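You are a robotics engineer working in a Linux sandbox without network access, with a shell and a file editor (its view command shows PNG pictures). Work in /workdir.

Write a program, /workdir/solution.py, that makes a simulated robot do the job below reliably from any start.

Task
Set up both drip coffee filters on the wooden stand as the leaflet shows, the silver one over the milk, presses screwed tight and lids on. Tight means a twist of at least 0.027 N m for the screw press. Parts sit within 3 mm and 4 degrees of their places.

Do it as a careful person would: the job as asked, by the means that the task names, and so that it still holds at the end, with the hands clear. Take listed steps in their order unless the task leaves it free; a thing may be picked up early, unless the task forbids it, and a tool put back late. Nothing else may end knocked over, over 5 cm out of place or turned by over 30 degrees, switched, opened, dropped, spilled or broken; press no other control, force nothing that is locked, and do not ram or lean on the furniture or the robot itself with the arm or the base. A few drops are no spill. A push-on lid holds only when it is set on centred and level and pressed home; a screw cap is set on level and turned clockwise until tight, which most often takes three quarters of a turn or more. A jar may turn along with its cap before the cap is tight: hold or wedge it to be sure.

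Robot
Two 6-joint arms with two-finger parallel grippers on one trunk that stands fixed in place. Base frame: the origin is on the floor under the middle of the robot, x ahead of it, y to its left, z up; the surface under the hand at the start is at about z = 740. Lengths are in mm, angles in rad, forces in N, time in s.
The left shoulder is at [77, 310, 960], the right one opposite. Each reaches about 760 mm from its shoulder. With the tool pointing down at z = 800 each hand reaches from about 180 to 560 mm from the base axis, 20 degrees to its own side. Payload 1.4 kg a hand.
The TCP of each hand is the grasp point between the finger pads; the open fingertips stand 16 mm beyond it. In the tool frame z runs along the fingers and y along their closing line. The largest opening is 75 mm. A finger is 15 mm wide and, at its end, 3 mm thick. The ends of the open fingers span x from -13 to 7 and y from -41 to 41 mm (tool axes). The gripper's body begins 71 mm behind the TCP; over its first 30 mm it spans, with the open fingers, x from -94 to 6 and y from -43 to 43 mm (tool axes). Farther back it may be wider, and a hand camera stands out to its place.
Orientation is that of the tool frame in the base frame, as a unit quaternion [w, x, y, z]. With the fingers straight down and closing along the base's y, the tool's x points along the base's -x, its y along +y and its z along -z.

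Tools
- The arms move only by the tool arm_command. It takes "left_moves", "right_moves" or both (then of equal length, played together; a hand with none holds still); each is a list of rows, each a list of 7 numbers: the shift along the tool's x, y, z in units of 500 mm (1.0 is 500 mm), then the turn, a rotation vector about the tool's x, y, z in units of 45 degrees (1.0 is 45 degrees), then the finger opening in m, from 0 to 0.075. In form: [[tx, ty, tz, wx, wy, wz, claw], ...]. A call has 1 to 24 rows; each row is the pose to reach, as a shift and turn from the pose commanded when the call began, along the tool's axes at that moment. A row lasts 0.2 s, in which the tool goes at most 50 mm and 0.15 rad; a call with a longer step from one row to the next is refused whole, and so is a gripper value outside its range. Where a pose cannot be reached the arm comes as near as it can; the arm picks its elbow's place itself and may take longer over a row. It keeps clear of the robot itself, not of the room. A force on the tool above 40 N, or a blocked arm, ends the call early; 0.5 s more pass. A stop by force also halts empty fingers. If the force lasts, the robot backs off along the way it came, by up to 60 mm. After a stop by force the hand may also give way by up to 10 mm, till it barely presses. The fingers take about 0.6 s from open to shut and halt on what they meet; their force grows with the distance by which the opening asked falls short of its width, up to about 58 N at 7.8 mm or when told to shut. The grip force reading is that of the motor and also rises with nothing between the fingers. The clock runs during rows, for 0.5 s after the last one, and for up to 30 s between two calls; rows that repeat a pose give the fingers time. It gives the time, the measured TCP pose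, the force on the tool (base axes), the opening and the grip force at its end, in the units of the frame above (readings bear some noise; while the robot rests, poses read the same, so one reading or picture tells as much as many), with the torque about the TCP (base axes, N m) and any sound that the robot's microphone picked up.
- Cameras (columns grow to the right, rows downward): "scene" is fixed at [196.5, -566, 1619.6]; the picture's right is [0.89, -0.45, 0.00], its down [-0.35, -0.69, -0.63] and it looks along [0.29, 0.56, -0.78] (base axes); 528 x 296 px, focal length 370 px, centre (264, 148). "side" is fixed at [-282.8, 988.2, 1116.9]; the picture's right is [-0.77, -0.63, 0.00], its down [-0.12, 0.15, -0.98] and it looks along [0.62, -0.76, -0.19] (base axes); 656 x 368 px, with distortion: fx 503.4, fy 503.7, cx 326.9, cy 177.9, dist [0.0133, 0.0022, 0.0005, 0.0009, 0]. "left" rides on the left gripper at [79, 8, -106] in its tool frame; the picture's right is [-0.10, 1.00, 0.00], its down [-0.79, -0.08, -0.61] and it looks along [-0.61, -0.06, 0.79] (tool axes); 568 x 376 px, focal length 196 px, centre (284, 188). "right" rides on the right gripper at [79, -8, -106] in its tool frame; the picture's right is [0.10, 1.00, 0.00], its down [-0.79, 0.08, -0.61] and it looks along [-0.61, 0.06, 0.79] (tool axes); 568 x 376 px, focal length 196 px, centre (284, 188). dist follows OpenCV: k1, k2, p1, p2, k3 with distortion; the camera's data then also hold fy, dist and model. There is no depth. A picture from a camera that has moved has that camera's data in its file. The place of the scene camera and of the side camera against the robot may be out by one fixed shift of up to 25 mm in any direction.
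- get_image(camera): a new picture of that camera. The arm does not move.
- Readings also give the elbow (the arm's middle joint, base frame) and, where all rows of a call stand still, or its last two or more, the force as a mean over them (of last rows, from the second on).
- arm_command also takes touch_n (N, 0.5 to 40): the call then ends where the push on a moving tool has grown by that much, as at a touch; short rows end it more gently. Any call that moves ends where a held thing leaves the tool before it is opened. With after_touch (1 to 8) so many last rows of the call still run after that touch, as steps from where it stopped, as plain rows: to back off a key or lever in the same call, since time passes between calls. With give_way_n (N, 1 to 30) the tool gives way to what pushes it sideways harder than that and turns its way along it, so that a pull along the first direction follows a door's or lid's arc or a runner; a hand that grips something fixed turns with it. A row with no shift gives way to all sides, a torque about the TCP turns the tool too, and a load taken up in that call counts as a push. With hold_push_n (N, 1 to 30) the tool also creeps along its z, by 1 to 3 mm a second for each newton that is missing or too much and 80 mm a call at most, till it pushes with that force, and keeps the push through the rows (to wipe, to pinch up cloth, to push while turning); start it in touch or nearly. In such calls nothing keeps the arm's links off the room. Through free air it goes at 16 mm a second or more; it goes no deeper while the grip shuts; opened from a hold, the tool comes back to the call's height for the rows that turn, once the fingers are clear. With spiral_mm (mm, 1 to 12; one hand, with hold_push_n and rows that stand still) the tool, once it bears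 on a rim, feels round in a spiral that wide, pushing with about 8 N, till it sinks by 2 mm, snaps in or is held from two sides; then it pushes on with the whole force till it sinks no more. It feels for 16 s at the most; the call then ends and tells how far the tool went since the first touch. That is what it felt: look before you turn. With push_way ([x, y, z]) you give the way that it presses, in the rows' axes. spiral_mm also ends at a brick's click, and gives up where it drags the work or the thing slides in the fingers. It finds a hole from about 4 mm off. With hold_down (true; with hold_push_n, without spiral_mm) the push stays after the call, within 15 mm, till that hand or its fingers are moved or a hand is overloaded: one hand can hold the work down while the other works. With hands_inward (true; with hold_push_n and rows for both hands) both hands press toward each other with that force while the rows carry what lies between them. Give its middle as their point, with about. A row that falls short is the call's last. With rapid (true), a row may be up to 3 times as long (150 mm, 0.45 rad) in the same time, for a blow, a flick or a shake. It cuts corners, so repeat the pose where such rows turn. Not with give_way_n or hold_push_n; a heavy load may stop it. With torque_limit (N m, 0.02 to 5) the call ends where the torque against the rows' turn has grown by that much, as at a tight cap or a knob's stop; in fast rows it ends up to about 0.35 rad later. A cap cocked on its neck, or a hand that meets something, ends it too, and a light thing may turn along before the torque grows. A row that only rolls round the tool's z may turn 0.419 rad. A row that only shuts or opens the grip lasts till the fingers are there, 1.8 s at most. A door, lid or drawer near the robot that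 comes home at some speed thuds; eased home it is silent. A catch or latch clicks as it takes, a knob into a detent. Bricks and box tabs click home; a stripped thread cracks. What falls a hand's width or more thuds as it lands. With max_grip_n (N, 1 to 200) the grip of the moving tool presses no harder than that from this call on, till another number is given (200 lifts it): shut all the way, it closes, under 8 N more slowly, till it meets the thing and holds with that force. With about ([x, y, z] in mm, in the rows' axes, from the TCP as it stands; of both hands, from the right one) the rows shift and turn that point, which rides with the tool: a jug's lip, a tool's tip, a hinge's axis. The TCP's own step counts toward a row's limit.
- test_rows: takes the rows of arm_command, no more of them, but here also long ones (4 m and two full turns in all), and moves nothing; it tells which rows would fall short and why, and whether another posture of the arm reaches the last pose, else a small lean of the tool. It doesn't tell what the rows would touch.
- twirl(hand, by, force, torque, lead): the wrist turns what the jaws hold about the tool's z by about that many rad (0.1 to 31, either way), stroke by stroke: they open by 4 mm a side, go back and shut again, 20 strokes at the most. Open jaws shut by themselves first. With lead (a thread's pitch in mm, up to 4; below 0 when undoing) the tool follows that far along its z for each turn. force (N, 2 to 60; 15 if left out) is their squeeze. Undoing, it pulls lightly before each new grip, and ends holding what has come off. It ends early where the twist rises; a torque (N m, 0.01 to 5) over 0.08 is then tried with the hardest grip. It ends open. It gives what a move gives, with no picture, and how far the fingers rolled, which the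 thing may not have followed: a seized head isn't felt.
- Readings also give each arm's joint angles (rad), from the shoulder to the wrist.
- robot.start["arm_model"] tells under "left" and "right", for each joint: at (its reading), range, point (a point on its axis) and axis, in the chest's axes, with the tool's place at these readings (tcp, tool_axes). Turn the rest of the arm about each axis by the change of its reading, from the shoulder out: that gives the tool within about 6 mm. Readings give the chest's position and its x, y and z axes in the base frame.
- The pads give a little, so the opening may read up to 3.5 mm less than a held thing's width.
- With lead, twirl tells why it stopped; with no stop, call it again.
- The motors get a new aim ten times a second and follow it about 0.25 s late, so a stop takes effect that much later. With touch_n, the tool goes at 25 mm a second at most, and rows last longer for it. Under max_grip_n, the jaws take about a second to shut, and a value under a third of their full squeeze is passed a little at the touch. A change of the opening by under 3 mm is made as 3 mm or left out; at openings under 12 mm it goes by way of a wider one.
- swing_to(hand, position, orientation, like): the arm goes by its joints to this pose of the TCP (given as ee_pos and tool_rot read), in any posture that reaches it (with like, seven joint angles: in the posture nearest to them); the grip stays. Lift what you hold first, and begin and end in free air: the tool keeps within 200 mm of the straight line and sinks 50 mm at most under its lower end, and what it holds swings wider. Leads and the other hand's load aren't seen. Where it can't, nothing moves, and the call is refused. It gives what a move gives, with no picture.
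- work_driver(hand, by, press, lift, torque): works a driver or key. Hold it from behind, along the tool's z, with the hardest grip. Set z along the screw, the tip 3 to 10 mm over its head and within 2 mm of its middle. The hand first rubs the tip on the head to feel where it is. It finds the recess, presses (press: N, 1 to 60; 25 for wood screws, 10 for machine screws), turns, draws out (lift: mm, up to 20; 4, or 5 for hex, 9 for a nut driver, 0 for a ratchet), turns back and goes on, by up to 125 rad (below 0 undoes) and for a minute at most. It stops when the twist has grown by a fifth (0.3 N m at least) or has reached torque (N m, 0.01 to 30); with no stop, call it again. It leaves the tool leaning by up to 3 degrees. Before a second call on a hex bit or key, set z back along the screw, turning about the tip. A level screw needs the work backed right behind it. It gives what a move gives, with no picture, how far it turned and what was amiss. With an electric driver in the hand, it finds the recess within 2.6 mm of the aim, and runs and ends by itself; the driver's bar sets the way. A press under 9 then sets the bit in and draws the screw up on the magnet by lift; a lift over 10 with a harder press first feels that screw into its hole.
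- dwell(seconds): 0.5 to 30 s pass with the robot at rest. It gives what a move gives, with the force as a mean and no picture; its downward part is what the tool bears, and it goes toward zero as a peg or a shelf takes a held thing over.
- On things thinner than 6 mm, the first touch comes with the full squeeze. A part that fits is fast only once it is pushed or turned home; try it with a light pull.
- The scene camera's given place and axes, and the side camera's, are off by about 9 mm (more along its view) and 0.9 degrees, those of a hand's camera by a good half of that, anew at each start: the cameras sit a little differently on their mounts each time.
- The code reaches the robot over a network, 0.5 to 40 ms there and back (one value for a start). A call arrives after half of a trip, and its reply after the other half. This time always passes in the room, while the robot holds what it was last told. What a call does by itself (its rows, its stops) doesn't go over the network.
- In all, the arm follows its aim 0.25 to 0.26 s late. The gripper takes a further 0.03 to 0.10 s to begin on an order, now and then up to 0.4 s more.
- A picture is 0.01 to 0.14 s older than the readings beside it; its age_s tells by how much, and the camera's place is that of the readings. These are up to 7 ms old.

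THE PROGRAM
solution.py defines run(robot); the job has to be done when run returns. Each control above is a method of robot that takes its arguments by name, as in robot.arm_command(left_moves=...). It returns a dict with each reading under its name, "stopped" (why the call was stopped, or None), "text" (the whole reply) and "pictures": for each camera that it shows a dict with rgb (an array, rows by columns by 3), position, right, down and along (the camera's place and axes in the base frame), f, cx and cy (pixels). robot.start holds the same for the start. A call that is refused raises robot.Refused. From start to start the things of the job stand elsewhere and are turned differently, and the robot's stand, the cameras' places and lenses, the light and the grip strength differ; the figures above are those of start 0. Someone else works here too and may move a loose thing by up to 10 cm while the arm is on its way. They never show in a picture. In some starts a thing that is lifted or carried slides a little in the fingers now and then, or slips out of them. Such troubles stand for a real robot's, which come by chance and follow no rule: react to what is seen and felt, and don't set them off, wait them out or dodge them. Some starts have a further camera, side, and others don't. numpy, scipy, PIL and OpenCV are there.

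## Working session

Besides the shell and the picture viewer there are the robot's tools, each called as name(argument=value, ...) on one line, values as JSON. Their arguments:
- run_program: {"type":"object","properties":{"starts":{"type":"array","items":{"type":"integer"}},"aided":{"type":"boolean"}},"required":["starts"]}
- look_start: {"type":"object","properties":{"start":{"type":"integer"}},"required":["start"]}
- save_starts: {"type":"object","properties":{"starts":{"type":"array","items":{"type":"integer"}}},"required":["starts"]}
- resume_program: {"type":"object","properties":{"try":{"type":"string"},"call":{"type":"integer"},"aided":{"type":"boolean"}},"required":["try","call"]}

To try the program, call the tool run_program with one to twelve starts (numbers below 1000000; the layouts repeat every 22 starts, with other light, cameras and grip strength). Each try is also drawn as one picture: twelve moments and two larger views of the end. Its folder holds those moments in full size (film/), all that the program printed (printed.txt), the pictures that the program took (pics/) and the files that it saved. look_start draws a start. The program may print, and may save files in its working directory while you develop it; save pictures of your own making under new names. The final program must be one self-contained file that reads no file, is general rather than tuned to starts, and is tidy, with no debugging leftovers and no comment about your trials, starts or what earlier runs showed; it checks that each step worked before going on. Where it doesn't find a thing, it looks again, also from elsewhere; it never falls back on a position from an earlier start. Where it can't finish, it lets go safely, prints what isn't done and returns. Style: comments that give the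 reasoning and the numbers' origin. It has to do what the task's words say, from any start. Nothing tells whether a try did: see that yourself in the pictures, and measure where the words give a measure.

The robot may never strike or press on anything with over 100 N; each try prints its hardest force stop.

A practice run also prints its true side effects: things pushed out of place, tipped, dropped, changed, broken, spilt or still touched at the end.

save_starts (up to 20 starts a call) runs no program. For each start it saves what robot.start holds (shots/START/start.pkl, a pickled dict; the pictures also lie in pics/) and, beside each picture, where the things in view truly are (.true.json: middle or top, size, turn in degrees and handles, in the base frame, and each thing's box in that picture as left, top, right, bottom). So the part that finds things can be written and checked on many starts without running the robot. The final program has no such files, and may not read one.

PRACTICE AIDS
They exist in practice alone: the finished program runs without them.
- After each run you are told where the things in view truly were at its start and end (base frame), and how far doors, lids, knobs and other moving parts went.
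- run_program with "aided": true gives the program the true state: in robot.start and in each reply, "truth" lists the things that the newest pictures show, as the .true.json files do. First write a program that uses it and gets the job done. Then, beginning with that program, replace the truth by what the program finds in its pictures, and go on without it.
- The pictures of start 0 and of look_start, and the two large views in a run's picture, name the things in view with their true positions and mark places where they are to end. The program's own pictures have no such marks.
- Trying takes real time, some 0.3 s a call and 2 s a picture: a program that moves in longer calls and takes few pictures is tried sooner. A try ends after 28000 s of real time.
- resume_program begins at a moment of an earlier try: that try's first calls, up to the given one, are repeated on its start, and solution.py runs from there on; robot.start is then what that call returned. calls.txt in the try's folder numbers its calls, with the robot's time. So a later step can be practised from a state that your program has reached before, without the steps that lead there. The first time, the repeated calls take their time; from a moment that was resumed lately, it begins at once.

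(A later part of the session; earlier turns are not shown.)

```bash
cd /workdir; cat src/c_vision.py src/d_arm.py
```

```text
# ---------------------------------------------------------------------------------------------------------------------
# Fitting outlines to pictures
# ---------------------------------------------------------------------------------------------------------------------

# How far an arm is likely to lie from its readings for good: its three big joints (rad), its wrist's three (the given
# 2 to 6 degrees), the place of its shoulder (mm), the place (mm) and the turn (rad) of its camera once that is fitted
# to the fingers, and the lean of its footing (rad).
ARM_SPREAD = [0.006] * 3 + [0.05] * 3 + [15] * 3 + [0.5] * 3 + [0.006] * 3 + [0.015] * 2
# How far each joint may lie off on top of that in one picture, where one step of its encoder is 1.75 mrad.
VIEW_SPREAD = np.array([0.003, 0.002, 0.002, 0.003, 0.003, 0.003])


def camera_of(picture):
    """The camera's place and axes as the readings have them."""
    axes = np.array([picture["right"], picture["down"], picture["along"]], float)
    return np.array(picture["position"], float), nearest_rotation(axes.T)


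def sample(image, pixels):
    """The image's values between its pixels."""
    flat = (pixels.reshape(-1, 2) - 0.5).astype(np.float32)
    # remap takes at most 32767 rows or columns, so the list is folded.
    padded = np.vstack([flat, np.zeros((256 - len(flat) % 256, 2), np.float32)]).reshape(-1, 256, 2)
    values = cv2.remap(image, padded, None, cv2.INTER_LINEAR, borderMode=cv2.BORDER_REPLICATE)
    return values.reshape(padded.shape[0] * 256, -1)[:len(flat)].reshape(pixels.shape[:-1] + (values[0, 0].size,))


class Hand:
    """How one arm and its camera truly lie against their readings."""

    def __init__(self, start, name):
        self.name, self.chain = name, Chain(start, name)
        self.side = 1 if name == "left" else -1
        position, tool = self.chain.forward(np.array(start["arm_model"][name]["at"])[JOINTS])[:2]
        eye, look = camera_of(start["pictures"][name])
        self.mount = (eye - position) @ tool, tool.T @ look
        self.mount_shift = np.zeros(3)
        self.error = Unknown(ARM_SPREAD)
        self.play = np.zeros(6)  # how far each link lags behind its motor

    def footing(self):
        """The turn and the shift of the whole arm."""
        turn, shoulder = rot([*self.error.value[15:], 0]), self.chain.points[0]
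        return turn, self.error.value[6:9] + shoulder - turn @ shoulder

    def forward(self, q):
        turn, shift = self.footing()
        position, tool, points, axes = self.chain.forward(q + self.error.value[:6])
        return turn @ position + shift, turn @ tool, points @ turn.T + shift, axes @ turn.T

    def inverse(self, position, tool, **limits):
        turn, shift = self.footing()
        return self.chain.inverse((position - shift) @ turn, turn.T @ tool, **limits) - self.error.value[:6]

    def camera(self, position, tool):
        shift, turn = self.mount_shift + self.error.value[9:12], rot(self.error.value[12:15])
        return position + tool @ (self.mount[0] + shift), tool @ turn @ self.mount[1]


class View:
    """One picture by a hand's camera, with the pose that the hand truly had for it."""

    def __init__(self, hand, picture, opening):
        self.hand, self.opening = hand, opening
        self.focal, self.centre = picture["f"], np.array([picture["cx"], picture["cy"]])
        self.image = cv2.GaussianBlur(picture["rgb"].astype(np.float32), (0, 0), 0.6)
        eye, look = camera_of(picture)
        tool = look @ hand.mount[1].T
        self.q = hand.chain.inverse(eye - tool @ hand.mount[0], tool) + hand.play
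        self.error = Unknown(VIEW_SPREAD)
        self.in_hand = []
        self.update()
        self.mask_hand()

    def update(self):
        """Work out the poses of hand and camera, and how they move with each error, from the errors as they stand."""
        self.position, self.tool, points, axes = self.hand.forward(self.q + self.error.value)
        self.eye, self.look = self.hand.camera(self.position, self.tool)
        self.joint_twists = turns(points, axes)
        self.hand_twists = np.vstack([self.joint_twists, slides(np.eye(3)), slides(self.tool.T),
                                      turns(self.eye, self.tool.T), turns(points[0], np.eye(3)[:2])])

    def mask_hand(self):
        """Mark the pixels that the hand leaves free, keeping 3 away from it and from the picture's border."""
        self.free, self.field = np.ones(self.image.shape[:2], np.uint8), None
        for hull in (PALM_HULL, on_finger(FINGER_HULL, 1, self.opening), on_finger(FINGER_HULL, -1, self.opening)):
            pixels = self.project(self.position + hull @ self.tool.T)[0]
            cv2.fillConvexPoly(self.free, cv2.convexHull(pixels.astype(np.int32)), 0)
        self.free = cv2.erode(self.free, np.ones((7, 7), np.uint8), borderValue=0)

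    def project(self, points):
        """The points' pixels and depths."""
        local = (points - self.eye) @ self.look
        depth = np.maximum(local[..., 2], 1)
        return local[..., :2] / depth[..., None] * self.focal + self.centre, depth

    def ground(self, pixels, height):
        """The points at this height that the pixels show."""
        rays = np.hstack([(pixels - self.centre) / self.focal, np.ones((len(pixels), 1))]) @ self.look.T
        return self.eye + rays * ((height - self.eye[2]) / np.minimum(rays[:, 2], -1e-6))[:, None]

    def shows(self, pixels):
        index = np.clip(pixels, 0, np.array(self.free.shape[::-1]) - 1).astype(int)
        return self.free[index[..., 1], index[..., 0]] > 0

    def colours(self, points):
        """The colour at each point, and whether the picture shows it."""
        pixels = self.project(points)[0]
        return sample(self.image, pixels), self.shows(pixels)

    def normals(self, points, tangents):
        """The pixels of an edge's points, and the picture's direction across the edge there."""
        pixels = self.project(points)[0]
        along = unit(self.project(points + 0.1 * tangents)[0] - pixels)
        return pixels, along[..., ::-1] * [1, -1]

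    def find_edges(self, pixels, normals, reach):
        """Along each normal, the edge that is both strong and near, and its weight: a half at 8 grey levels."""
        steps = np.arange(-reach - 1, reach + 1.1, 0.5)
        lines = pixels[:, None] + normals[:, None] * steps[:, None]
        profile = sum(sample(self.image, lines + normals[:, None, ::-1] * [k, -k]) for k in (-1, 0, 1)) / 3
        slope = norm(profile[:, 2:] - profile[:, :-2])
        before, here, after, steps = slope[:, :-2], slope[:, 1:-1], slope[:, 2:], steps[2:-2]
        merit = ((here > before) & (here >= after)) * np.sqrt(here) * np.exp(-(steps / reach) ** 2)
        best = np.arange(len(pixels)), merit.argmax(1)
        # A parabola through the peak and its neighbours places it between the steps.
        bend = np.minimum(before[best] - 2 * here[best] + after[best], -1e-6)
        offset = steps[best[1]] + 0.25 * (before[best] - after[best]) / bend
        strength = np.where(merit[best] > 0, here[best], 0)
        return pixels + normals * np.where(strength > 0, offset, 0)[:, None], strength ** 2 / (strength ** 2 + 8 ** 2)

    def directions(self, blur, blanked):
        """For each pixel the direction of the edge near it, as a doubled angle scaled by how sure it is, and the mask.

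        Edges of any contrast well over the grain (6 grey levels a pixel) count alike, so glass does as well as paint.
        """
        if self.field is None:
            across, down = (cv2.Sobel(self.image, cv2.CV_32F, *way, scale=1 / 8) for way in ((1, 0), (0, 1)))
            xx, yy, xy = (across * across).sum(2), (down * down).sum(2), (across * down).sum(2)
            sure = self.free / (xx + yy + 6 ** 2)
            self.field = np.dstack([(yy - xx) * sure, -2 * xy * sure, self.free])
        field = self.field.copy()
        for thing in blanked:
            pixels, depth = self.project(thing.edges(self.eye, 8)[0])
            if depth.min() > 20:
                hull = cv2.convexHull(pixels.astype(np.int32))
                cv2.fillConvexPoly(field, hull, 0)
                cv2.polylines(field, [hull], True, 0, 3)
        return cv2.GaussianBlur(field, (0, 0), blur)

    def misfit(self, points, targets, normals):
        """By how many pixels each point misses its edge, and how that changes with a twist of the point."""
        pixels, depth = self.project(points)
        inward = -((pixels - self.centre) * normals).sum(1, keepdims=True)
        pull = np.hstack([normals * self.focal, inward]) @ self.look.T / depth[:, None]
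        return ((pixels - targets) * normals).sum(1), np.hstack([pull, np.cross(points, pull)])


def visible(view, thing, others):
    """The outline that the view can show, a point every 3.5 pixels: in the thing's axes, as pixels, and the normals."""
    points, tangents = thing.edges(view.eye, 3.5 * norm(view.eye - thing.position) / view.focal)
    pixels, normals = view.normals(points, tangents)
    keep = view.shows(pixels)
    for other in [*others, *view.in_hand]:
        if keep.any() and other.may_hide(view.eye, thing):
            keep &= ~other.hides(view.eye, points)
    return (points[keep] - thing.position) @ thing.turn, pixels[keep], normals[keep]


def match(view, thing, others, reach):
    """Pair the points of the thing's outline with edges up to reach pixels aside."""
    local, pixels, normals = visible(view, thing, others)
    targets, weights = view.find_edges(pixels, normals, reach)
    return local, targets, normals, weights


def adjust(matches, owners, scales):
    """One Gauss-Newton step on the errors of these things, views and hands for each of the scales.

    An edge that misses by over scale pixels counts less and less. Neighbouring points err alike, so each is trusted
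    only to twice the scale, or 2 pixels."""
    unknowns = [owner.error for owner in owners]
    ends = np.cumsum([len(unknown.value) for unknown in unknowns])
    where = {owner: np.arange(end - len(owner.error.value), end) for owner, end in zip(owners, ends)}
    stiffness = 1 / np.maximum(np.concatenate([unknown.spread for unknown in unknowns]), 1e-5) ** 2
    for scale in scales:
        normal = np.diag(stiffness)
        gradient = stiffness * np.concatenate([unknown.value for unknown in unknowns])
        for view, thing, local, targets, normals, weights in matches:
            miss, wrench = view.misfit(thing.position + local @ thing.turn.T, targets, normals)
            weights = weights / (1 + (miss / scale) ** 2) / (2 * min(scale, 1)) ** 2
            moves = {thing: thing.twists(), view: -view.joint_twists, view.hand: -view.hand_twists}
            index = np.concatenate([where[owner] for owner in moves if owner in where])
            jacobian = wrench @ np.vstack([moves[owner] for owner in moves if owner in where]).T
            normal[np.ix_(index, index)] += (jacobian.T * weights) @ jacobian
            gradient[index] += jacobian.T @ (weights * miss)
        step = np.linalg.solve(normal, -gradient)
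        for owner in owners:
            owner.error.value += step[where[owner]]
        for view in {found[0] for found in matches}:
            view.update()


def fit(views, things, reaches, others=(), also=(), still=False):
    """Draw the things' outlines onto the pictures' edges, looking fewer pixels aside each round, and rate the result.

    The others may hide them. The views and hands named in also are refined along. With still, nothing moves."""
    for reach in reaches:
        matches = [(view, thing, *match(view, thing, [*things, *others], reach)) for view in views for thing in things]
        matches = [found for found in matches if len(found[2])]
        adjust(matches, [*things, *also], [0.2 + reach / 6] * (0 if still else 3))
    hits = {thing: [] for thing in things}
    for view, thing, local, targets, normals, weights in matches:
        miss = view.misfit(thing.position + local @ thing.turn.T, targets, normals)[0]
        hits[thing].extend(weights * np.exp(-miss ** 2 / 2))
    for thing in things:
        thing.agreement = np.mean(hits[thing] or [0.0])


def alike(seen, normals):
    """1 where a sure edge of the picture runs square to these normals, -1 where it runs along them."""
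    return seen[..., 0] * (normals[:, 1] ** 2 - normals[:, 0] ** 2) - 2 * seen[..., 1] * normals.prod(1)


def register(view, things, others, owners, span=14):
    """Slide the things' whole outline by up to span pixels to where it fits best, and let the owners' errors follow.

    A rim has look-alikes a few pixels away, which would catch a search that begins edge by edge."""
    outlines = [visible(view, thing, [*things, *others]) for thing in things]
    pixels, normals = (np.vstack([found[k] for found in outlines]) for k in (1, 2))
    shifts = grid(*[np.arange(-span, span + 1.0)] * 2)
    seen = sample(view.directions(1.0, ()), pixels + shifts[:, None])
    # Points that crowd share their weight, or else a rim seen edge-on would cling to any straight line behind it.
    weights = 1 / np.exp(-(norm(pixels[:, None] - pixels) / 4) ** 2).sum(1)
    # Of two fits that are alike, the nearer is the likelier: 10 pixels cost 5 % of a full score.
    scores = alike(seen, normals) @ weights - 0.05 * weights.sum() * (norm(shifts) / 10) ** 2
    shift = shifts[scores.argmax()]
    adjust([(view, thing, local, pixels + shift, normals, np.ones(len(local)))
            for thing, (local, pixels, normals) in zip(things, outlines)], owners, (30, 30))


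def likeness(views, shape, positions, axes, blur, blanked=()):
    """For each of many poses, how well the pictures' edges run along the shape's: about 0 by chance, 1 at best."""
    total = np.zeros((2, len(positions), len(outline(shape, 100, 10))))
    for view in views:
        frames, distances = toward(view.eye, positions, axes)
        field, pixel = view.directions(blur, blanked), norm(view.eye - positions.mean(0)) / view.focal
        pieces = outline(shape, max(np.median(distances), 50), max(4 * pixel, 5))
        local = np.vstack(pieces).astype(np.float32)
        means = np.repeat(np.diag([1 / len(piece) for piece in pieces]), [len(piece) for piece in pieces], 0)
        to_camera = (frames.transpose(0, 2, 1) @ view.look).astype(np.float32)
        origins = ((positions - view.eye) @ view.look).astype(np.float32)
        # A thousand poses at a time keep the arrays small.
        for some in (slice(first, first + 1000) for first in range(0, len(positions), 1000)):
            points, tangents = local[:, :3] @ to_camera[some] + origins[some, None], local[:, 3:] @ to_camera[some]
            flat = points[..., :2] / np.maximum(points[..., 2:], 1)
            seen = sample(field, flat * np.float32(view.focal) + view.centre.astype(np.float32))
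            if shape is TOPPLED:
                # With its foot toward the camera, a press hides its stem and its knob behind its disc.
                eyes = (view.eye - positions[some])[:, None] @ frames[some]
                crossings = local[:, :3] + (eyes - local[:, :3]) * local[:, 2:3] / (local[:, 2:3] - eyes[..., 2:])
                seen[(eyes[..., 2] < 0) & (local[:, 2] > 2) & (norm(crossings) < shape.radius)] = 0
            # Squaring a complex number doubles its angle.
            along = (tangents[..., :2] - flat * tangents[..., 2:]).view(np.complex64)[..., 0]
            doubled = along * along / (abs(along) ** 2 + 1e-9)
            agrees = seen[..., 0] * doubled.real + seen[..., 1] * doubled.imag
            total[:, some] += np.array([agrees, seen[..., 2]]) @ means
    # A piece that few views show counts less. Each counts by the roots of its score and of its length, so that one
    # long straight edge can't carry a shape.
    weights = total[1] + 0.1 * len(views)
    scores = np.maximum(total[0] / weights, 0)
    weights *= np.sqrt([len(piece) for piece in pieces])
    return (np.sqrt(scores) * weights).sum(1) / weights.sum(1)


def fit_camera_mount(views):
    """Shift the camera on its mount till the fingers lie where these pictures, all with one opening, have them."""
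    # The fingers are dark in every picture and the background in few, so each pixel's second brightest parts them.
    merged = copy.copy(views[0])
    merged.image = np.sort([view.image.max(2) for view in views], 0)[-2]
    edges = finger_edges(merged.opening)
    points, tangents = merged.position + edges[:, :3] @ merged.tool.T, edges[:, 3:] @ merged.tool.T

    def contrast(shift):
        pixels, normals = merged.normals(points - merged.tool @ shift, tangents)
        return abs(sample(merged.image, pixels + 2 * normals) - sample(merged.image, pixels - 2 * normals)).sum()

    # The camera sits about 5 mm off, and more along its view; 18 mm each way covers that three times over.
    shift = max(grid(*[np.arange(-18, 19, 3.0)] * 3), key=contrast)
    for reach in (5, 3, 2, 2):
        pixels, normals = merged.normals(points - merged.tool @ shift, tangents)
        targets, weights = merged.find_edges(pixels, normals, reach)
        miss, wrench = merged.misfit(points - merged.tool @ shift, targets, normals)
        weights = np.sqrt(weights / (1 + (miss / (reach / 4)) ** 2))
        shift += np.linalg.lstsq(wrench[:, :3] @ merged.tool * weights[:, None], miss * weights, rcond=None)[0]
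    merged.hand.mount_shift = shift
    for view in views:
        view.update()
        view.mask_hand()


# ---------------------------------------------------------------------------------------------------------------------
# Moving a soft arm
# ---------------------------------------------------------------------------------------------------------------------

OPEN = 75.0
# The elbow's readings between which it is used: it is straight at 0.24, and its range ends at 3.1 with the arm folded
# flat, which the hand's own bulk doesn't allow.
ELBOW = np.array([0.33, 2.72])
# The first joint's reading beyond which the arm would swing into the trunk.
INWARD = 1.17
# The joints, as measured from how the readings trail the commands: their stiffness (N mm/rad), the angle by which
# friction holds each back (for the shoulder more with each mm of reach), and the play between motor and link.
STIFFNESS = np.array([80, 80, 80, 10, 10, 10]) * 1000.0
FRICTION = np.array([3.6, 4.5, 5.5, 4.6, 5.0, 5.0]) / 1000
FRICTION_PER_REACH = np.array([0, 0.018, 0, 0, 0, 0]) / 1000
PLAY = np.array([2.2, 0, 0, 0.4, 0.7, 0.4]) / 1000


class Trouble(Exception):
    """A step went wrong in a way that a fresh look and another go may mend."""


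class Stopped(Trouble):
    """The robot ended a move early."""


class Lost(Trouble):
    """A thing isn't where it was last seen."""


class Missing(Trouble):
    """A thing wasn't found from anywhere."""


def between(start, end, shares):
    """The poses at these shares of the straight way from one pose to another."""
    turn = rotvec(end[1] @ start[1].T)
    return [(start[0] + (end[0] - start[0]) * share, rot(turn * share) @ start[1]) for share in shares]


def gap(start, end):
    """The way between two poses in mm, with a turn counted at the 300 mm from the fingertips to the wrist."""
    return max(norm(end[0] - start[0]), 300 * norm(rotvec(end[1] @ start[1].T)))


def eased(count):
    """The shares of a way in so many steps, at half speed at its ends so that the soft arm doesn't swing."""
    share = np.arange(1, count + 1) / count
    return share / 2 + (1 - np.cos(np.pi * share)) / 4


class Arm(Hand):
    """An arm that is told true poses, and works out the commands that get it there against its errors and friction."""

    def __init__(self, robot, name):
        super().__init__(robot.start, name)
        self.robot, self.reading = robot, robot.start
        self.command = self.q
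        # Beside the robot, high over the table and out of the other arm's way.
        self.rest = np.array([270.0, 450 * self.side, 960]), facing(0, 10)
        self.opening = OPEN
        self.lift = 0.0           # the upward force that the hand is to exert
        self.droop = np.zeros(6)  # how far the commands have to lead the joints; learnt from each free move
        self.trim = np.zeros(6)   # the joints' errors near this pose, from the last picture
        # The part in the hand, its hold as last seen, and its hold when the jaws closed or it last slid.
        self.held = self.hold = self.grasp = None

    def read(self, key):
        return np.array(self.reading[f"{self.name}_{key}"])

    @property
    def motors(self):
        return self.read("joint angles")[JOINTS]

    @property
    def q(self):
        return self.motors + self.play

    @property
    def pose(self):
        return self.forward(self.q + self.trim)[:2]

    @property
    def parked(self):
        return norm(self.pose[0] - self.rest[0]) < 40

    def bearing(self, point):
        """The yaw at which the shoulder sees this point."""
        x, y, _ = point - self.chain.points[0]
        return np.degrees(np.arctan2(y, x))

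    def reaches(self, pose, margin=0.06):
        """Whether each joint keeps this many rad in hand there, for the corrections that the pictures will ask."""
        q = self.inverse(*pose)
        inside = (q > self.chain.low + margin).all() and (q < self.chain.high - margin).all()
        return inside and ELBOW[0] + 2 * margin < q[2] < ELBOW[1] - margin and q[0] < INWARD - margin

    def joints_for(self, pose):
        """The readings at which the hand comes nearest to this pose, which may be up to one row's length away."""
        q = np.clip(self.inverse(*pose, bend=ELBOW), self.chain.low + 0.01, self.chain.high - 0.01)
        if gap(self.forward(q), pose) > 50:
            raise Trouble(f"the {self.name} arm can't reach {pose[0].round()}")
        return q - self.trim

    def send(self, commands, turned_at=None, **limits):
        """Run these joint commands as rows. turned_at is where each joint last changed its way, for its play."""
        links = self.q if turned_at is None else turned_at
        for some in (commands[first:first + 24] for first in range(0, len(commands), 24)):
            origin, axes = self.chain.forward(self.command)[:2]
            rows = [[*((position - origin) @ axes / 500).tolist(), *(rotvec(axes.T @ tool) / (np.pi / 4)).tolist(),
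                     self.opening / 1000] for position, tool, *_ in map(self.chain.forward, some)]
            self.reading = self.robot.arm_command(**{self.name + "_moves": rows}, **limits)
            self.command = some[-1]
            self.play = np.clip(links - self.motors, -PLAY, PLAY)
            # The motors trail their command by 0.1 rad at the most, unless the robot has cut a row short.
            if self.reading["stopped"] or abs(self.command - self.motors).max() > 0.14:
                self.command, self.lift = self.motors, 0.0
                raise Stopped(f"the {self.name} arm was stopped: {self.reading['stopped'] or 'it fell short'}")

    def start_afresh(self):
        """Rows count from the robot's last command, which a stop leaves unknown. A swing on the spot sets it anew."""
        command = self.motors
        self.reading = self.robot.swing_to(hand=self.name, position=self.read("ee_pos").tolist(),
                                           orientation=self.read("tool_rot").tolist(),
                                           like=self.read("joint angles").tolist())
        self.command, self.droop = command, np.zeros(6)

    def balance(self, q, lift):
        """The command that holds these joint angles while the hand exerts this lift, and the friction about it.

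        Each joint gets its own share of the force. A command that merely lay lower would bend the wrist, which is
        eight times softer than the rest, and slide the hand forward."""
        position, _, points, axes = self.forward(q)
        torque = np.cross(axes, position - points)[:, 2] * lift
        return q + self.droop + torque / STIFFNESS, FRICTION + FRICTION_PER_REACH * norm((points[3] - points[0])[:2])

    def follow(self, poses, lift=None, free=True, **limits):
        """Go through these poses, a row each, while the lift changes to the one given. free: nothing is touched."""
        lifts = np.linspace(self.lift, self.lift if lift is None else lift, len(poses) + 1)[1:]
        commands, last, way, run = [self.command], self.q, np.zeros(6), np.zeros(6)
        for pose, self.lift in zip(poses, lifts):
            q = self.joints_for(pose)
            # Keep track of each joint's way and of how far it has run that way, to half a step of its encoder.
            moves = abs(q - last) > 0.0009
            run = np.where(moves & (np.sign(q - last) != way), 0, run) + moves * abs(q - last)
            way, last = np.where(moves, np.sign(q - last), way), np.where(moves, q, last)
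            # A joint that moves is led by its friction and play; one that is to stand is eased, so that it sticks.
            centre, friction = self.balance(q, self.lift)
            command = centre + np.where(way, way * (friction + PLAY), -self.play)
            # A row may be 50 mm or 0.15 rad long, which gap counts as 45.
            rows = int(gap(self.chain.forward(commands[-1]), self.chain.forward(command)) / 42) + 1
            commands += list(np.linspace(commands[-1], command, rows + 1)[1:])
        self.send(commands[1:] + commands[-1:], last - way * run, **limits)
        if free:
            # Joints stick and slip by 5 mrad, so what is left over after a shorter run says nothing about the droop.
            self.droop += (q - self.q) * np.interp(run, [0.003, 0.005, 0.2], [0, 0.25, 0.5])

    def move(self, *stops, speed=30.0, **how):
        """Go straight from pose to pose, at about speed mm a row."""
        poses = [self.pose]
        for stop in stops:
            poses += between(poses[-1], stop, eased(int(gap(poses[-1], stop) / speed + 2.5)))
        self.follow(poses[1:], **how)

    def nudge(self, point, way):
        """Shift this point of the hand by a small level way with the wrist alone, whose steps are the finest."""
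        q = self.q + self.trim
        points, axes = self.forward(q)[2:]
        step = np.zeros(6)
        step[3:5] = np.linalg.solve(np.cross(axes, point - points)[3:5, :2].T, way[:2])
        self.follow([self.forward(q + step * share)[:2] for share in (0.6, 1)], free=False)

    def grip(self, opening, **limits):
        """Ease the joints, so that the hand neither creeps on nor springs back, and then work the jaws."""
        self.send([self.balance(self.motors, self.lift)[0]])
        self.opening = opening
        self.send([self.command], **limits)

    def grips(self, shape):
        """Whether the jaws read this shape's width, give or take the 3.5 mm by which the pads may yield."""
        return abs(self.read("grip_width") - shape.grip_width) < 3.5

    def look(self):
        picture = self.robot.get_image(camera=self.name)["pictures"][self.name]
        return View(self, picture, float(self.read("grip_width")))
```

```bash
cd /workdir; cat src/e_finding.py src/f_planning.py
```

```text
# ---------------------------------------------------------------------------------------------------------------------
# Finding things on the table
# ---------------------------------------------------------------------------------------------------------------------

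# With the hand tipped as far as its camera lets it, the pads get this far from the shoulder's axis.
REACH = 750.0
# A part stands upright, or leans by up to 21 degrees where it overhangs a board's edge. The fit makes up the rest.
LEANS = np.vstack([UP, tipped(8, 6), tipped(16, 12)])
LYING = tipped(90, 36)
# How else each kind may come to rest after a fall. A press rests on the rims of its disc and knob, which differ by
# 15 mm in radius and lie 33 mm apart, so it points 23 degrees down.
FALLS = {GLASS: [(GLASS, LYING)], CHAMBER: [(CHAMBER, LYING)], PRESS: [(TOPPLED, tipped(113, 36))],
         SAUCER: [(UPTURNED, LEANS)], LID: []}
# How far a part is likely to lie from where a search has put it: along its axes (mm) and round them (rad).
FIND_SPREAD = [5, 5, 3, 0.1, 0.1, 0]


def brown_patch(view):
    """The ground points round the largest patch of the stand's brown within the arms' common range, or None."""
    # Ratios don't mind the brightness. The table and the boards are less red than the stand, the red parts more.
    red, green, blue = cv2.blur(view.image, (3, 3)).transpose(2, 0, 1) + 1
    brown = (red > 1.24 * green) & (red < 2.2 * green) & (green < 1.65 * blue) & (red > 50) & (view.free > 0)
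    brown = cv2.morphologyEx(brown.astype(np.uint8), cv2.MORPH_OPEN, np.ones((5, 5), np.uint8))
    patches = [view.ground(contour[:, 0] + 0.5, (TABLE + STAND_TOP) / 2)[:, :2].astype(np.float32)
               for contour in cv2.findContours(brown, cv2.RETR_EXTERNAL, cv2.CHAIN_APPROX_NONE)[0]]
    patches = [patch for patch in patches if norm(patch - [500, 0]).max() < 380]
    return max(patches, key=cv2.contourArea, default=None)


def rectangle(points):
    """The centre, the heading of the long side (rad), and the two sides of the least rectangle round these points."""
    centre, sides, angle = cv2.minAreaRect(points.astype(np.float32))
    return centre, np.radians(angle + 90 * (sides[1] > sides[0])), max(sides), min(sides)


def sight_stand(view):
    """The stand as this one view alone has it, or None."""
    patch = brown_patch(view)
    if patch is None:
        return None
    # Its sides add to the patch, and a camera that is 6 degrees off stretches or shrinks it.
    centre, heading, length, width = rectangle(patch)
    if not (190 < length < 310 and 100 < width < 190):
        return None
    stand = Stand(centre, heading)
    stand.loosen([20, 20, 20, 0.06, 0.06, 0.1])
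    fit([view], [stand], (10, 8, 5, 3, 2))
    return stand if stand.agreement > 0.6 else None


def calibrate(views, hands):
    """Find the stand, and with it, as a target of known size, the errors of these hands. Gives the stand or None."""
    sightings = [(view, stand) for view in views for stand in [sight_stand(view)] if stand]
    if len(sightings) < 2 or any(sum(view.hand is hand for view, _ in sightings) < 2 for hand in hands):
        return None
    heading = sightings[0][1].turn[:, 0]
    stand = Stand(np.median([seen.position[:2] for _, seen in sightings], 0), np.arctan2(heading[1], heading[0]))
    stand.loosen([50, 50, 0, 0, 0, 0.3])
    # Each view keeps the edges that it found for itself, but now they all have to belong to one and the same stand.
    matches = []
    for view, seen in sightings:
        local, *found = match(view, seen, [], 2)
        matches.append((view, stand, local if seen.turn[:, 0] @ heading > 0 else local * [-1, -1, 1], *found))
    adjust(matches, [stand, *hands, *dict(sightings)], (30, 30, 10, 3, 1, 1))
    for view in views:
        view.update()
    fit(views, [stand], (6, 4, 2), also=[*hands, *views])
    return stand


def find_trug(views):
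    """The blue trug as two boxes to keep off, its rim and the washing heaped up to 35 mm over that, or none."""
    cells = grid(np.arange(250, 850, 4), np.arange(-850, 850, 4), [TRUG_RIM])
    shown, blue = np.zeros((2, len(cells)))
    for view in views:
        colours, seen = view.colours(cells)
        shown += seen
        blue += seen & (colours[:, 2] > 1.25 * colours[:, 0]) & (colours[:, 1] > colours[:, 0])
    # Only what is truly at that height looks blue from everywhere. 200 cells are about a third of the rim.
    points = cells[(shown >= 3) & (blue == shown)]
    if len(points) < 200:
        return []
    centre, heading, _, _ = rectangle(points[norm(points - np.median(points, 0)) < 260, :2])
    # The near walls look blue at rim height too, so that is only a first guess, to be fitted to the rim's edges.
    near = [view for view in views if norm(view.eye[:2] - centre) < 550]
    trugs = [Trug(centre + shift, heading, TRUG_HALF, TRUG_RIM) for shift in grid([-25, 0, 25], [-25, 0, 25])]
    for trug in trugs:
        trug.loosen([30, 30, 0, 0, 0, 0.2])
        fit(near, [trug], (14, 10, 6, 4, 2))
    trug = max(trugs, key=lambda trug: trug.agreement)
    return [Box(trug.position[:2], np.arctan2(trug.turn[1, 0], trug.turn[0, 0]), TRUG_HALF + margin, top)
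            for margin, top in ((8, TRUG_RIM), (-20, TRUG_RIM + 35))]


def poses_round(shape, place, axes, span=None):
    """The feet and axes of a part with one of these axes and its middle near this place, or up to span mm from it."""
    # A lean shifts the middle of a tall part the more.
    steps = np.arange(-span, span + 1, 2.5) if span else np.linspace(-1, 1, 9) * (6 + shape.height / 8)
    near = place + grid(steps, steps, [0])
    near, axes = np.tile(near, (len(axes), 1)), np.repeat(axes, len(near), 0)
    return shape.foot(near, axes), axes


def settle_on(views, part, positions, axes, others):
    """Move the part to the likeliest of these poses and refine that. Gives the score of that find, 0 to 1."""
    best = likeness(views, part.shape, positions, axes, 1.2, others).argmax()
    part.put(positions[best], leaning(axes[best]), FIND_SPREAD)
    fit(views, [part], (4, 2), others)
    return part.agreement * likeness(views, part.shape, part.position[None], part.axis[None], 0.7, others)[0]


def is_borne(views, part):
    """A part can lean only where there is wood beside it. Elsewhere such a find is a drawing on the sloping leaflet."""
    def blueness(points):
        colours, shown = map(np.array, zip(*[view.colours(points) for view in views]))
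        return [np.median(seen[where, 2] / (seen[where, 0] + 1))
                for seen, where in zip(colours.swapaxes(0, 1), shown.T) if where.any()]

    beside = blueness(part.position * [1, 1, 0] + ring(part.shape.radius + 12, BOARD, 16))
    table = blueness(grid([300, 330, 360], np.arange(-300, 301, 50), [TABLE]))
    # Against red, wood has under 0.8 of the bare table's blue, paper over 0.9.
    return part.lean < 8 or min(beside, default=0) < 0.86 * np.median(table)


def silverness(views, part):
    """Above 0 for what belongs to the silver filter. The presses are alike, so the one farther left is taken for it."""
    if part.shape is PRESS:
        return part.position[1]
    ratios = []
    side = part.shape.height / 3
    spots = np.array([[6, 0, 22], [25, 0, 14]] if part.shape is GLASS else [[10, -12, side], [10, 12, side]])
    for view in views:
        (first, second), shown = view.colours(part.position + spots @ toward(view.eye, part.position, part.axis)[0].T)
        if shown.all() and part.shape is GLASS:
            # Milk is a lit surface 22 mm up over a shaded wall (1.5 times as bright); an empty glass is nearly even.
            ratios.append(first.sum() / second.sum() / 1.33)
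        elif shown.all():
            # Red paint gives 3 times as much red as green, steel about as much.
            ratios.append(1.8 * (first[1] + second[1]) / (first[0] + second[0]))
    return np.median(ratios) - 1 if ratios else 0.0


def openness(views, part):
    """Above 0 if a lying part's mouth is at the end where its axis has it, below 0 if it is at the other."""
    total = 0.0
    for view, end in itertools.product(views, (1, -1)):
        out = end * part.axis
        centre, axes = part.middle + out * part.shape.height / 2, leaning(out)
        if part.shape is GLASS:
            # A glass's floor shows as one more rim, about 10 mm in from its foot.
            rims = np.vstack([arc(radius, -depth, 0, 2 * np.pi, 24)
                              for radius, depth in grid([24.6, 27], [7, 9, 11, 13])])
            pixels, normals = view.normals(centre + rims[:, :3] @ axes.T, rims[:, 3:] @ axes.T)
            total -= end * alike(sample(view.directions(0.7, ()), pixels), normals).sum()
        elif unit(view.eye - centre) @ out > 0.25:
            # A chamber's foot is evenly lit to 5 %, the hollow of its mouth varies by 15 to 70 %.
            colours, shown = view.colours(centre + np.vstack([ring(8, 0, 12), ring(16, 0, 12)]) @ axes.T)
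            total += end * shown.all() * np.log(np.log(colours.sum(1) + 20).std() / 0.11 + 0.1)
    return total


def candidates(views, shape, axes, stand, known, clutter):
    """The score, the pose and the silverness of the likeliest finds of this shape on the views' side of the table."""
    def is_free(points):
        return np.all([thing.distance(points) > 0 for thing in known + clutter], 0)

    def in_reach(points):
        return norm((points - hand.chain.points[0])[..., :2]) < REACH

    # Try a place every 4 mm, which is some 2 pixels, and more coarsely for the long sides of what lies.
    lying = axes is not LEANS
    hand, step = views[0].hand, 4 + shape.height / 27 * lying
    places = grid(np.arange(220, 810, step), hand.side * np.arange(-40, 560, step), [BOARD - 2])
    places[stand.distance(places) < 0, 2] = STAND_TOP
    places = places[in_reach(places) & is_free(places + 10 * UP)]
    on_board, on_table = 2 * UP, -6 * UP
    scores = np.max([likeness(views, shape, shape.foot(places + lift, axis), np.tile(axis, (len(places), 1)),
                              step / 3, known)
                     for axis, lift in (itertools.product(axes[::2], (on_board, on_table)) if lying else [(UP, 0)])], 0)
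    # Then refine the best few, 30 mm apart. What lies has more look-alikes, in the straight edges of the boards.
    for _ in range(16 if lying else 5):
        place = places[scores.argmax()]
        scores[norm(places - place) < 30] = -1
        # On the bare table a part has nothing to lean on.
        starts = poses_round(shape, place + on_board, axes), poses_round(shape, place + on_table, axes if lying else [UP])
        score, part = max(((settle_on(views, part, *poses, known), part) for poses in starts for part in [Part("", shape)]),
                          key=lambda find: find[0])
        if in_reach(part.middle) and is_free(part.position + 10 * part.axis):
            if lying:
                yield score, part, 0.0
            else:
                yield score * (1 if is_borne(views, part) else 0.5), part, silverness(views, part)


def find_parts(views, missing, stand, known, clutter, fallen):
    """Search for these parts, if so told also fallen over. Gives those that weren't found.

    The plainest kinds go first, and what is found is blanked out for the rest."""
    known, lost = list(known), []
    sides = [[view for view in views if view.hand.side == side] for side in (1, -1)]
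    for kind in (SAUCER, LID, CHAMBER, PRESS, GLASS):
        wanted = [part for part in missing if part.kind is kind]
        if not wanted:
            continue
        pool = [entry for side in filter(None, sides) for shape, axes in [(kind, LEANS)] + FALLS[kind] * fallen
                for entry in candidates(side, shape, axes, stand, known, clutter)]
        # A place where the hand has come away empty counts less each time, so a look-alike can't hold the job up.
        tried, finds = [place for part in wanted for place in part.places_tried], []
        pool.sort(key=lambda entry: -entry[0] * 0.8 ** sum(norm(entry[1].middle - place) < 25 for place in tried))
        # An upright saucer passes for an upturned one, but not the other way round.
        pool.sort(key=lambda entry: entry[1].shape is UPTURNED)
        for score, seen, silver in pool:
            # No two parts of a kind can have their middles within 40 mm.
            if score > kind.sure and all(norm(seen.middle - other.middle) > 40 for _, other in finds):
                finds.append((silver, seen))
        note("pool", kind.name, [round(float(e[0]), 2) for e in pool][:4], [round(float(f[0]), 2) for f in finds[:2]])
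        # A find on the table is surer than one askew on a stack, so that one stands only if the table has too few.
        wanted = [part for part in wanted if len(finds) >= len(wanted) or not part.askew]
        if len(finds) < len(wanted):
            lost += wanted
            continue
        for part, (_, seen) in zip(wanted, sorted(finds[:len(wanted)], key=lambda find: -find[0])):
            if seen.lies and kind is not PRESS:
                # The outline of a lying tube is nearly the same either way round.
                turned = Part("", kind)
                settle_on(views, turned, *poses_round(kind, seen.middle - UP * kind.radius, [-seen.axis]), known)
                seen = max(seen, turned, key=lambda way: openness(views, way))
            part.shape, part.askew = seen.shape, False
            part.put(seen.position, seen.turn, FIND_SPREAD)
            known.append(part)
    return lost


# ---------------------------------------------------------------------------------------------------------------------
# Choosing holds and ways
# ---------------------------------------------------------------------------------------------------------------------

# The spot between the pads that is to meet a part: 5 mm short of the fingertips, so that these clear its flange.
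PAD = np.array([2.5, 0.0, 11.0])
# An empty hand travels over the glasses. A part is carried just over the stand, where a fall does least harm.
CRUISE = BOARD + GLASS.height + 10
CARRY = STAND_TOP + 25
# A press goes down by six turns of its 0.8 mm thread.
SINK = 5.0
# The hand's tilts against a standing part's axis. Straight down it reaches only 490 mm, at 50 degrees 690; beyond 75
# its camera, which hangs under the fingers, is on the table. What lies can be held at any angle.
TILTS = range(10, 76, 5)
ALL_TILTS = range(-145, 146, 5)
# Held so, a part goes from lying to standing with the hand never more than 45 degrees off the vertical.
RIGHTING = -45
# For what the wrist can't turn all the way: the holds to take it with, and the axes, past its tipping point, at which
# to let it go just over the table.
TOPPLING = {UPTURNED: ((-50, -45, 45, 50), tipped(108, 12)), TOPPLED: ((-90, -80, -70, 70, 80, 90), tipped(40, 12))}


def planned_hold(shape, tilt):
    """A hold is the part's foot and its axis in the tool frame. This one has the pads on the axis at grip height."""
    axis = facing(0, tilt)[2]
    return PAD - axis * shape.grip_height, axis


def upright(axis):
    """A held part's own axes in the tool frame: ahead, along the jaws' closing line, and up its axis."""
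    across = unit([0, 1, 0] - axis[1] * axis)
    return np.array([np.cross(across, axis), across, axis]).T


def stance(hold, position, axis, yaw):
    """The tool's pose that has a part held so at this position and along this axis, the hand headed along yaw."""
    tool = leaning(axis) @ rot(UP * np.radians(yaw)) @ upright(hold[1]).T
    return position - tool @ hold[0], tool


def raised(pose, height):
    return pose[0] + UP * height, pose[1]


def backed(pose, distance):
    """Drawn back halfway between straight up and along the fingers, which lifts the low camera as it goes."""
    return pose[0] + unit(UP - pose[1][:, 2]) * distance, pose[1]


def about(pose, point, angle):
    """The pose swung by this many degrees round the vertical through the point."""
    turn = rot(UP * np.radians(angle))
    return point + turn @ (pose[0] - point), turn @ pose[1]


def swung(start, end):
    """The degrees round the vertical from one pose to the other."""
    return np.degrees(rotvec(end[1] @ start[1].T)[2])


def part_balls(shape, hold):
    """A held part as small balls round its foot and round its top."""
    foot, axis = hold
    points = np.vstack([ring(shape.radius, 0, 12), ring(shape.walls[-1][0], shape.height, 12), np.zeros(3)])
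    return np.hstack([foot + points @ leaning(axis).T, np.ones((len(points), 1))])


def clearances(poses, balls, obstacles, floor=BOARD):
    """For each pose, how near these balls of the hand come to the obstacles and, all but the fingers, to the floor."""
    points = np.array([position + balls[:, :3] @ tool.T for position, tool in poses])
    nearest = np.where(balls[:, 3] > 0, points[..., 2] - floor, np.inf)
    for obstacle in obstacles:
        nearest = np.minimum(nearest, obstacle.distance(points))
    return (nearest - balls[:, 3]).min(1)


def strain(arm, poses, balls, obstacles, floor=BOARD):
    """What speaks against working through these poses: 0 is easy, 10 tight, infinity out of the question."""
    if not all(map(arm.reaches, poses)):
        return np.inf
    room = clearances(poses, balls, obstacles, floor).min()
    if room < 0:
        return np.inf
    # Things are known to about 5 mm, so 6 mm of room is tight. With the elbow under 1.2 rad the arm is so straight that
    # a short move outward takes big turns of shoulder and elbow, and ends erratically.
    return max(16 - room, 0) ** 2 / 10 + 25 * max(1.2 - arm.inverse(*poses[0])[2], 0)


def best_heading(arm, shape, hold, position, axis, obstacles, hover):
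    """The strain and the yaw of the easiest way to have the part there, come down to it by hover mm, and draw back."""
    balls, floor, options = hand_balls(shape.opening), min(BOARD, position[2]), []
    for yaw in arm.bearing(position) + np.arange(-180, 180, 10):
        pose = stance(hold, position, axis, yaw)
        jaws = pose[1][:, 1]
        aside = abs((np.degrees(np.arctan2(-jaws[0], jaws[1])) - arm.bearing(position) + 180) % 360 - 180)
        tilt = np.degrees(np.arccos(-pose[1][2, 2]))
        # The jaws have to be fairly level to pass round a part that rests on something; the wrist rolls 118 degrees.
        if abs(jaws[2]) < 0.4 and aside < 125 and tilt < 85:
            poses = [pose, raised(pose, hover), backed(pose, 35), backed(pose, 75)]
            # Best is a hand in line with its arm and at about 28 degrees, where its camera sees both foot and seat.
            awkwardness = aside / 30 + max(aside - 80, 0) / 4 + abs(tilt - 28) / 15 + max(tilt - 50, 0) / 5
            options.append((strain(arm, poses, balls, obstacles, floor) + awkwardness + 3 * abs(jaws[2]), yaw))
    return min(options, default=(np.inf, 0.0))


def route(arm, goal, obstacles):
    """The stops of the lowest way to the goal, up, across and down, that keeps 25 mm clear once it is under way."""
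    def lifted(pose, height):
        """The pose raised to that height, and drawn in toward the shoulder as far as the arm needs for that."""
        inward = unit((arm.chain.points[0] - pose[0]) * [1, 1, 0])
        options = [(pose[0] + UP * (height - pose[0][2]) + inward * way, pose[1]) for way in range(0, 161, 8)]
        return pose if height <= pose[0][2] else next(filter(arm.reaches, options), options[0])

    def along(stops):
        """A pose every 15 mm, without the first."""
        return [pose for a, b in zip(stops, stops[1:])
                for pose in between(a, b, np.linspace(0, 1, int(gap(a, b) / 15) + 2)[1:])]

    def reachable(poses):
        return all(arm.reaches(pose, margin=0.02) or gap(start, pose) < 20 for pose in poses)

    start, balls = arm.pose, hand_balls(max(arm.opening, arm.read("grip_width")))
    if arm.held:
        balls = np.vstack([balls, part_balls(arm.held.shape, arm.hold)])
    hang = -min((balls[:, :3] @ tool[2] - balls[:, 3]).min() for _, tool in (start, goal))
    lowest, options = (CARRY if arm.held else CRUISE) + hang, []
    # At 1080 mm even a held glass passes over a finished stack with room to spare.
    for height in np.arange(lowest, 1081, 10):
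        ends = [lifted(start, height), lifted(goal, height)]
        stops = [start, *ends, goal]
        if reachable(ends) and not reachable(along(ends)):
            # Where the straight line runs into a joint's end, go across by the joints.
            stops[1:3] = [arm.forward(q)[:2] for q in np.linspace(*(arm.inverse(*end) for end in ends), 6)]
        poses = [start, *along(stops)]
        if reachable(poses):
            # The ends may be close to things; from there the room has to grow by 0.4 mm for each mm of the way.
            room, points = clearances(poses, balls, obstacles, TABLE), np.array([pose[0] for pose in poses])
            wanted = np.minimum(room[0] + 0.4 * norm(points - start[0]), room[-1] + 0.4 * norm(points - goal[0]))
            shortfall = (np.minimum(wanted, 25) - room).max()
            options.append((shortfall + (height - lowest) / 30, [b for a, b in zip(stops, stops[1:]) if gap(a, b) > 1]))
            if shortfall <= 1:
                break
    if not options:
        raise Trouble(f"the {arm.name} arm has no way to {goal[0].round()}")
    note("route", round(min(option[0] for option in options)), len(options))
    return min(options, key=lambda option: option[0])[1] or [goal]


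def widest_stroke(arm, tilt, position, obstacles):
    """The degrees through which the hand can turn a press at this position in one go, and the yaw to begin at."""
    yaws = arm.bearing(position) + np.arange(90, -91, -5)
    poses = [stance(planned_hold(PRESS, tilt), position, UP, yaw) for yaw in yaws]
    rooms = clearances([raised(pose, -SINK) for pose in poses], hand_balls(PRESS.opening), obstacles)
    best, run = (0, 0.0), []
    for yaw, pose, room in zip(yaws, poses, rooms):
        # With its elbow straighter than 0.65 rad the arm no longer keeps to a circle.
        fits = room > 10 and arm.reaches(pose) and arm.reaches(backed(pose, 45)) and arm.inverse(*pose)[2] > 0.65
        run = run + [yaw] if fits else []
        best = max(best, (run[0] - yaw, run[0])) if run else best
    return best
```

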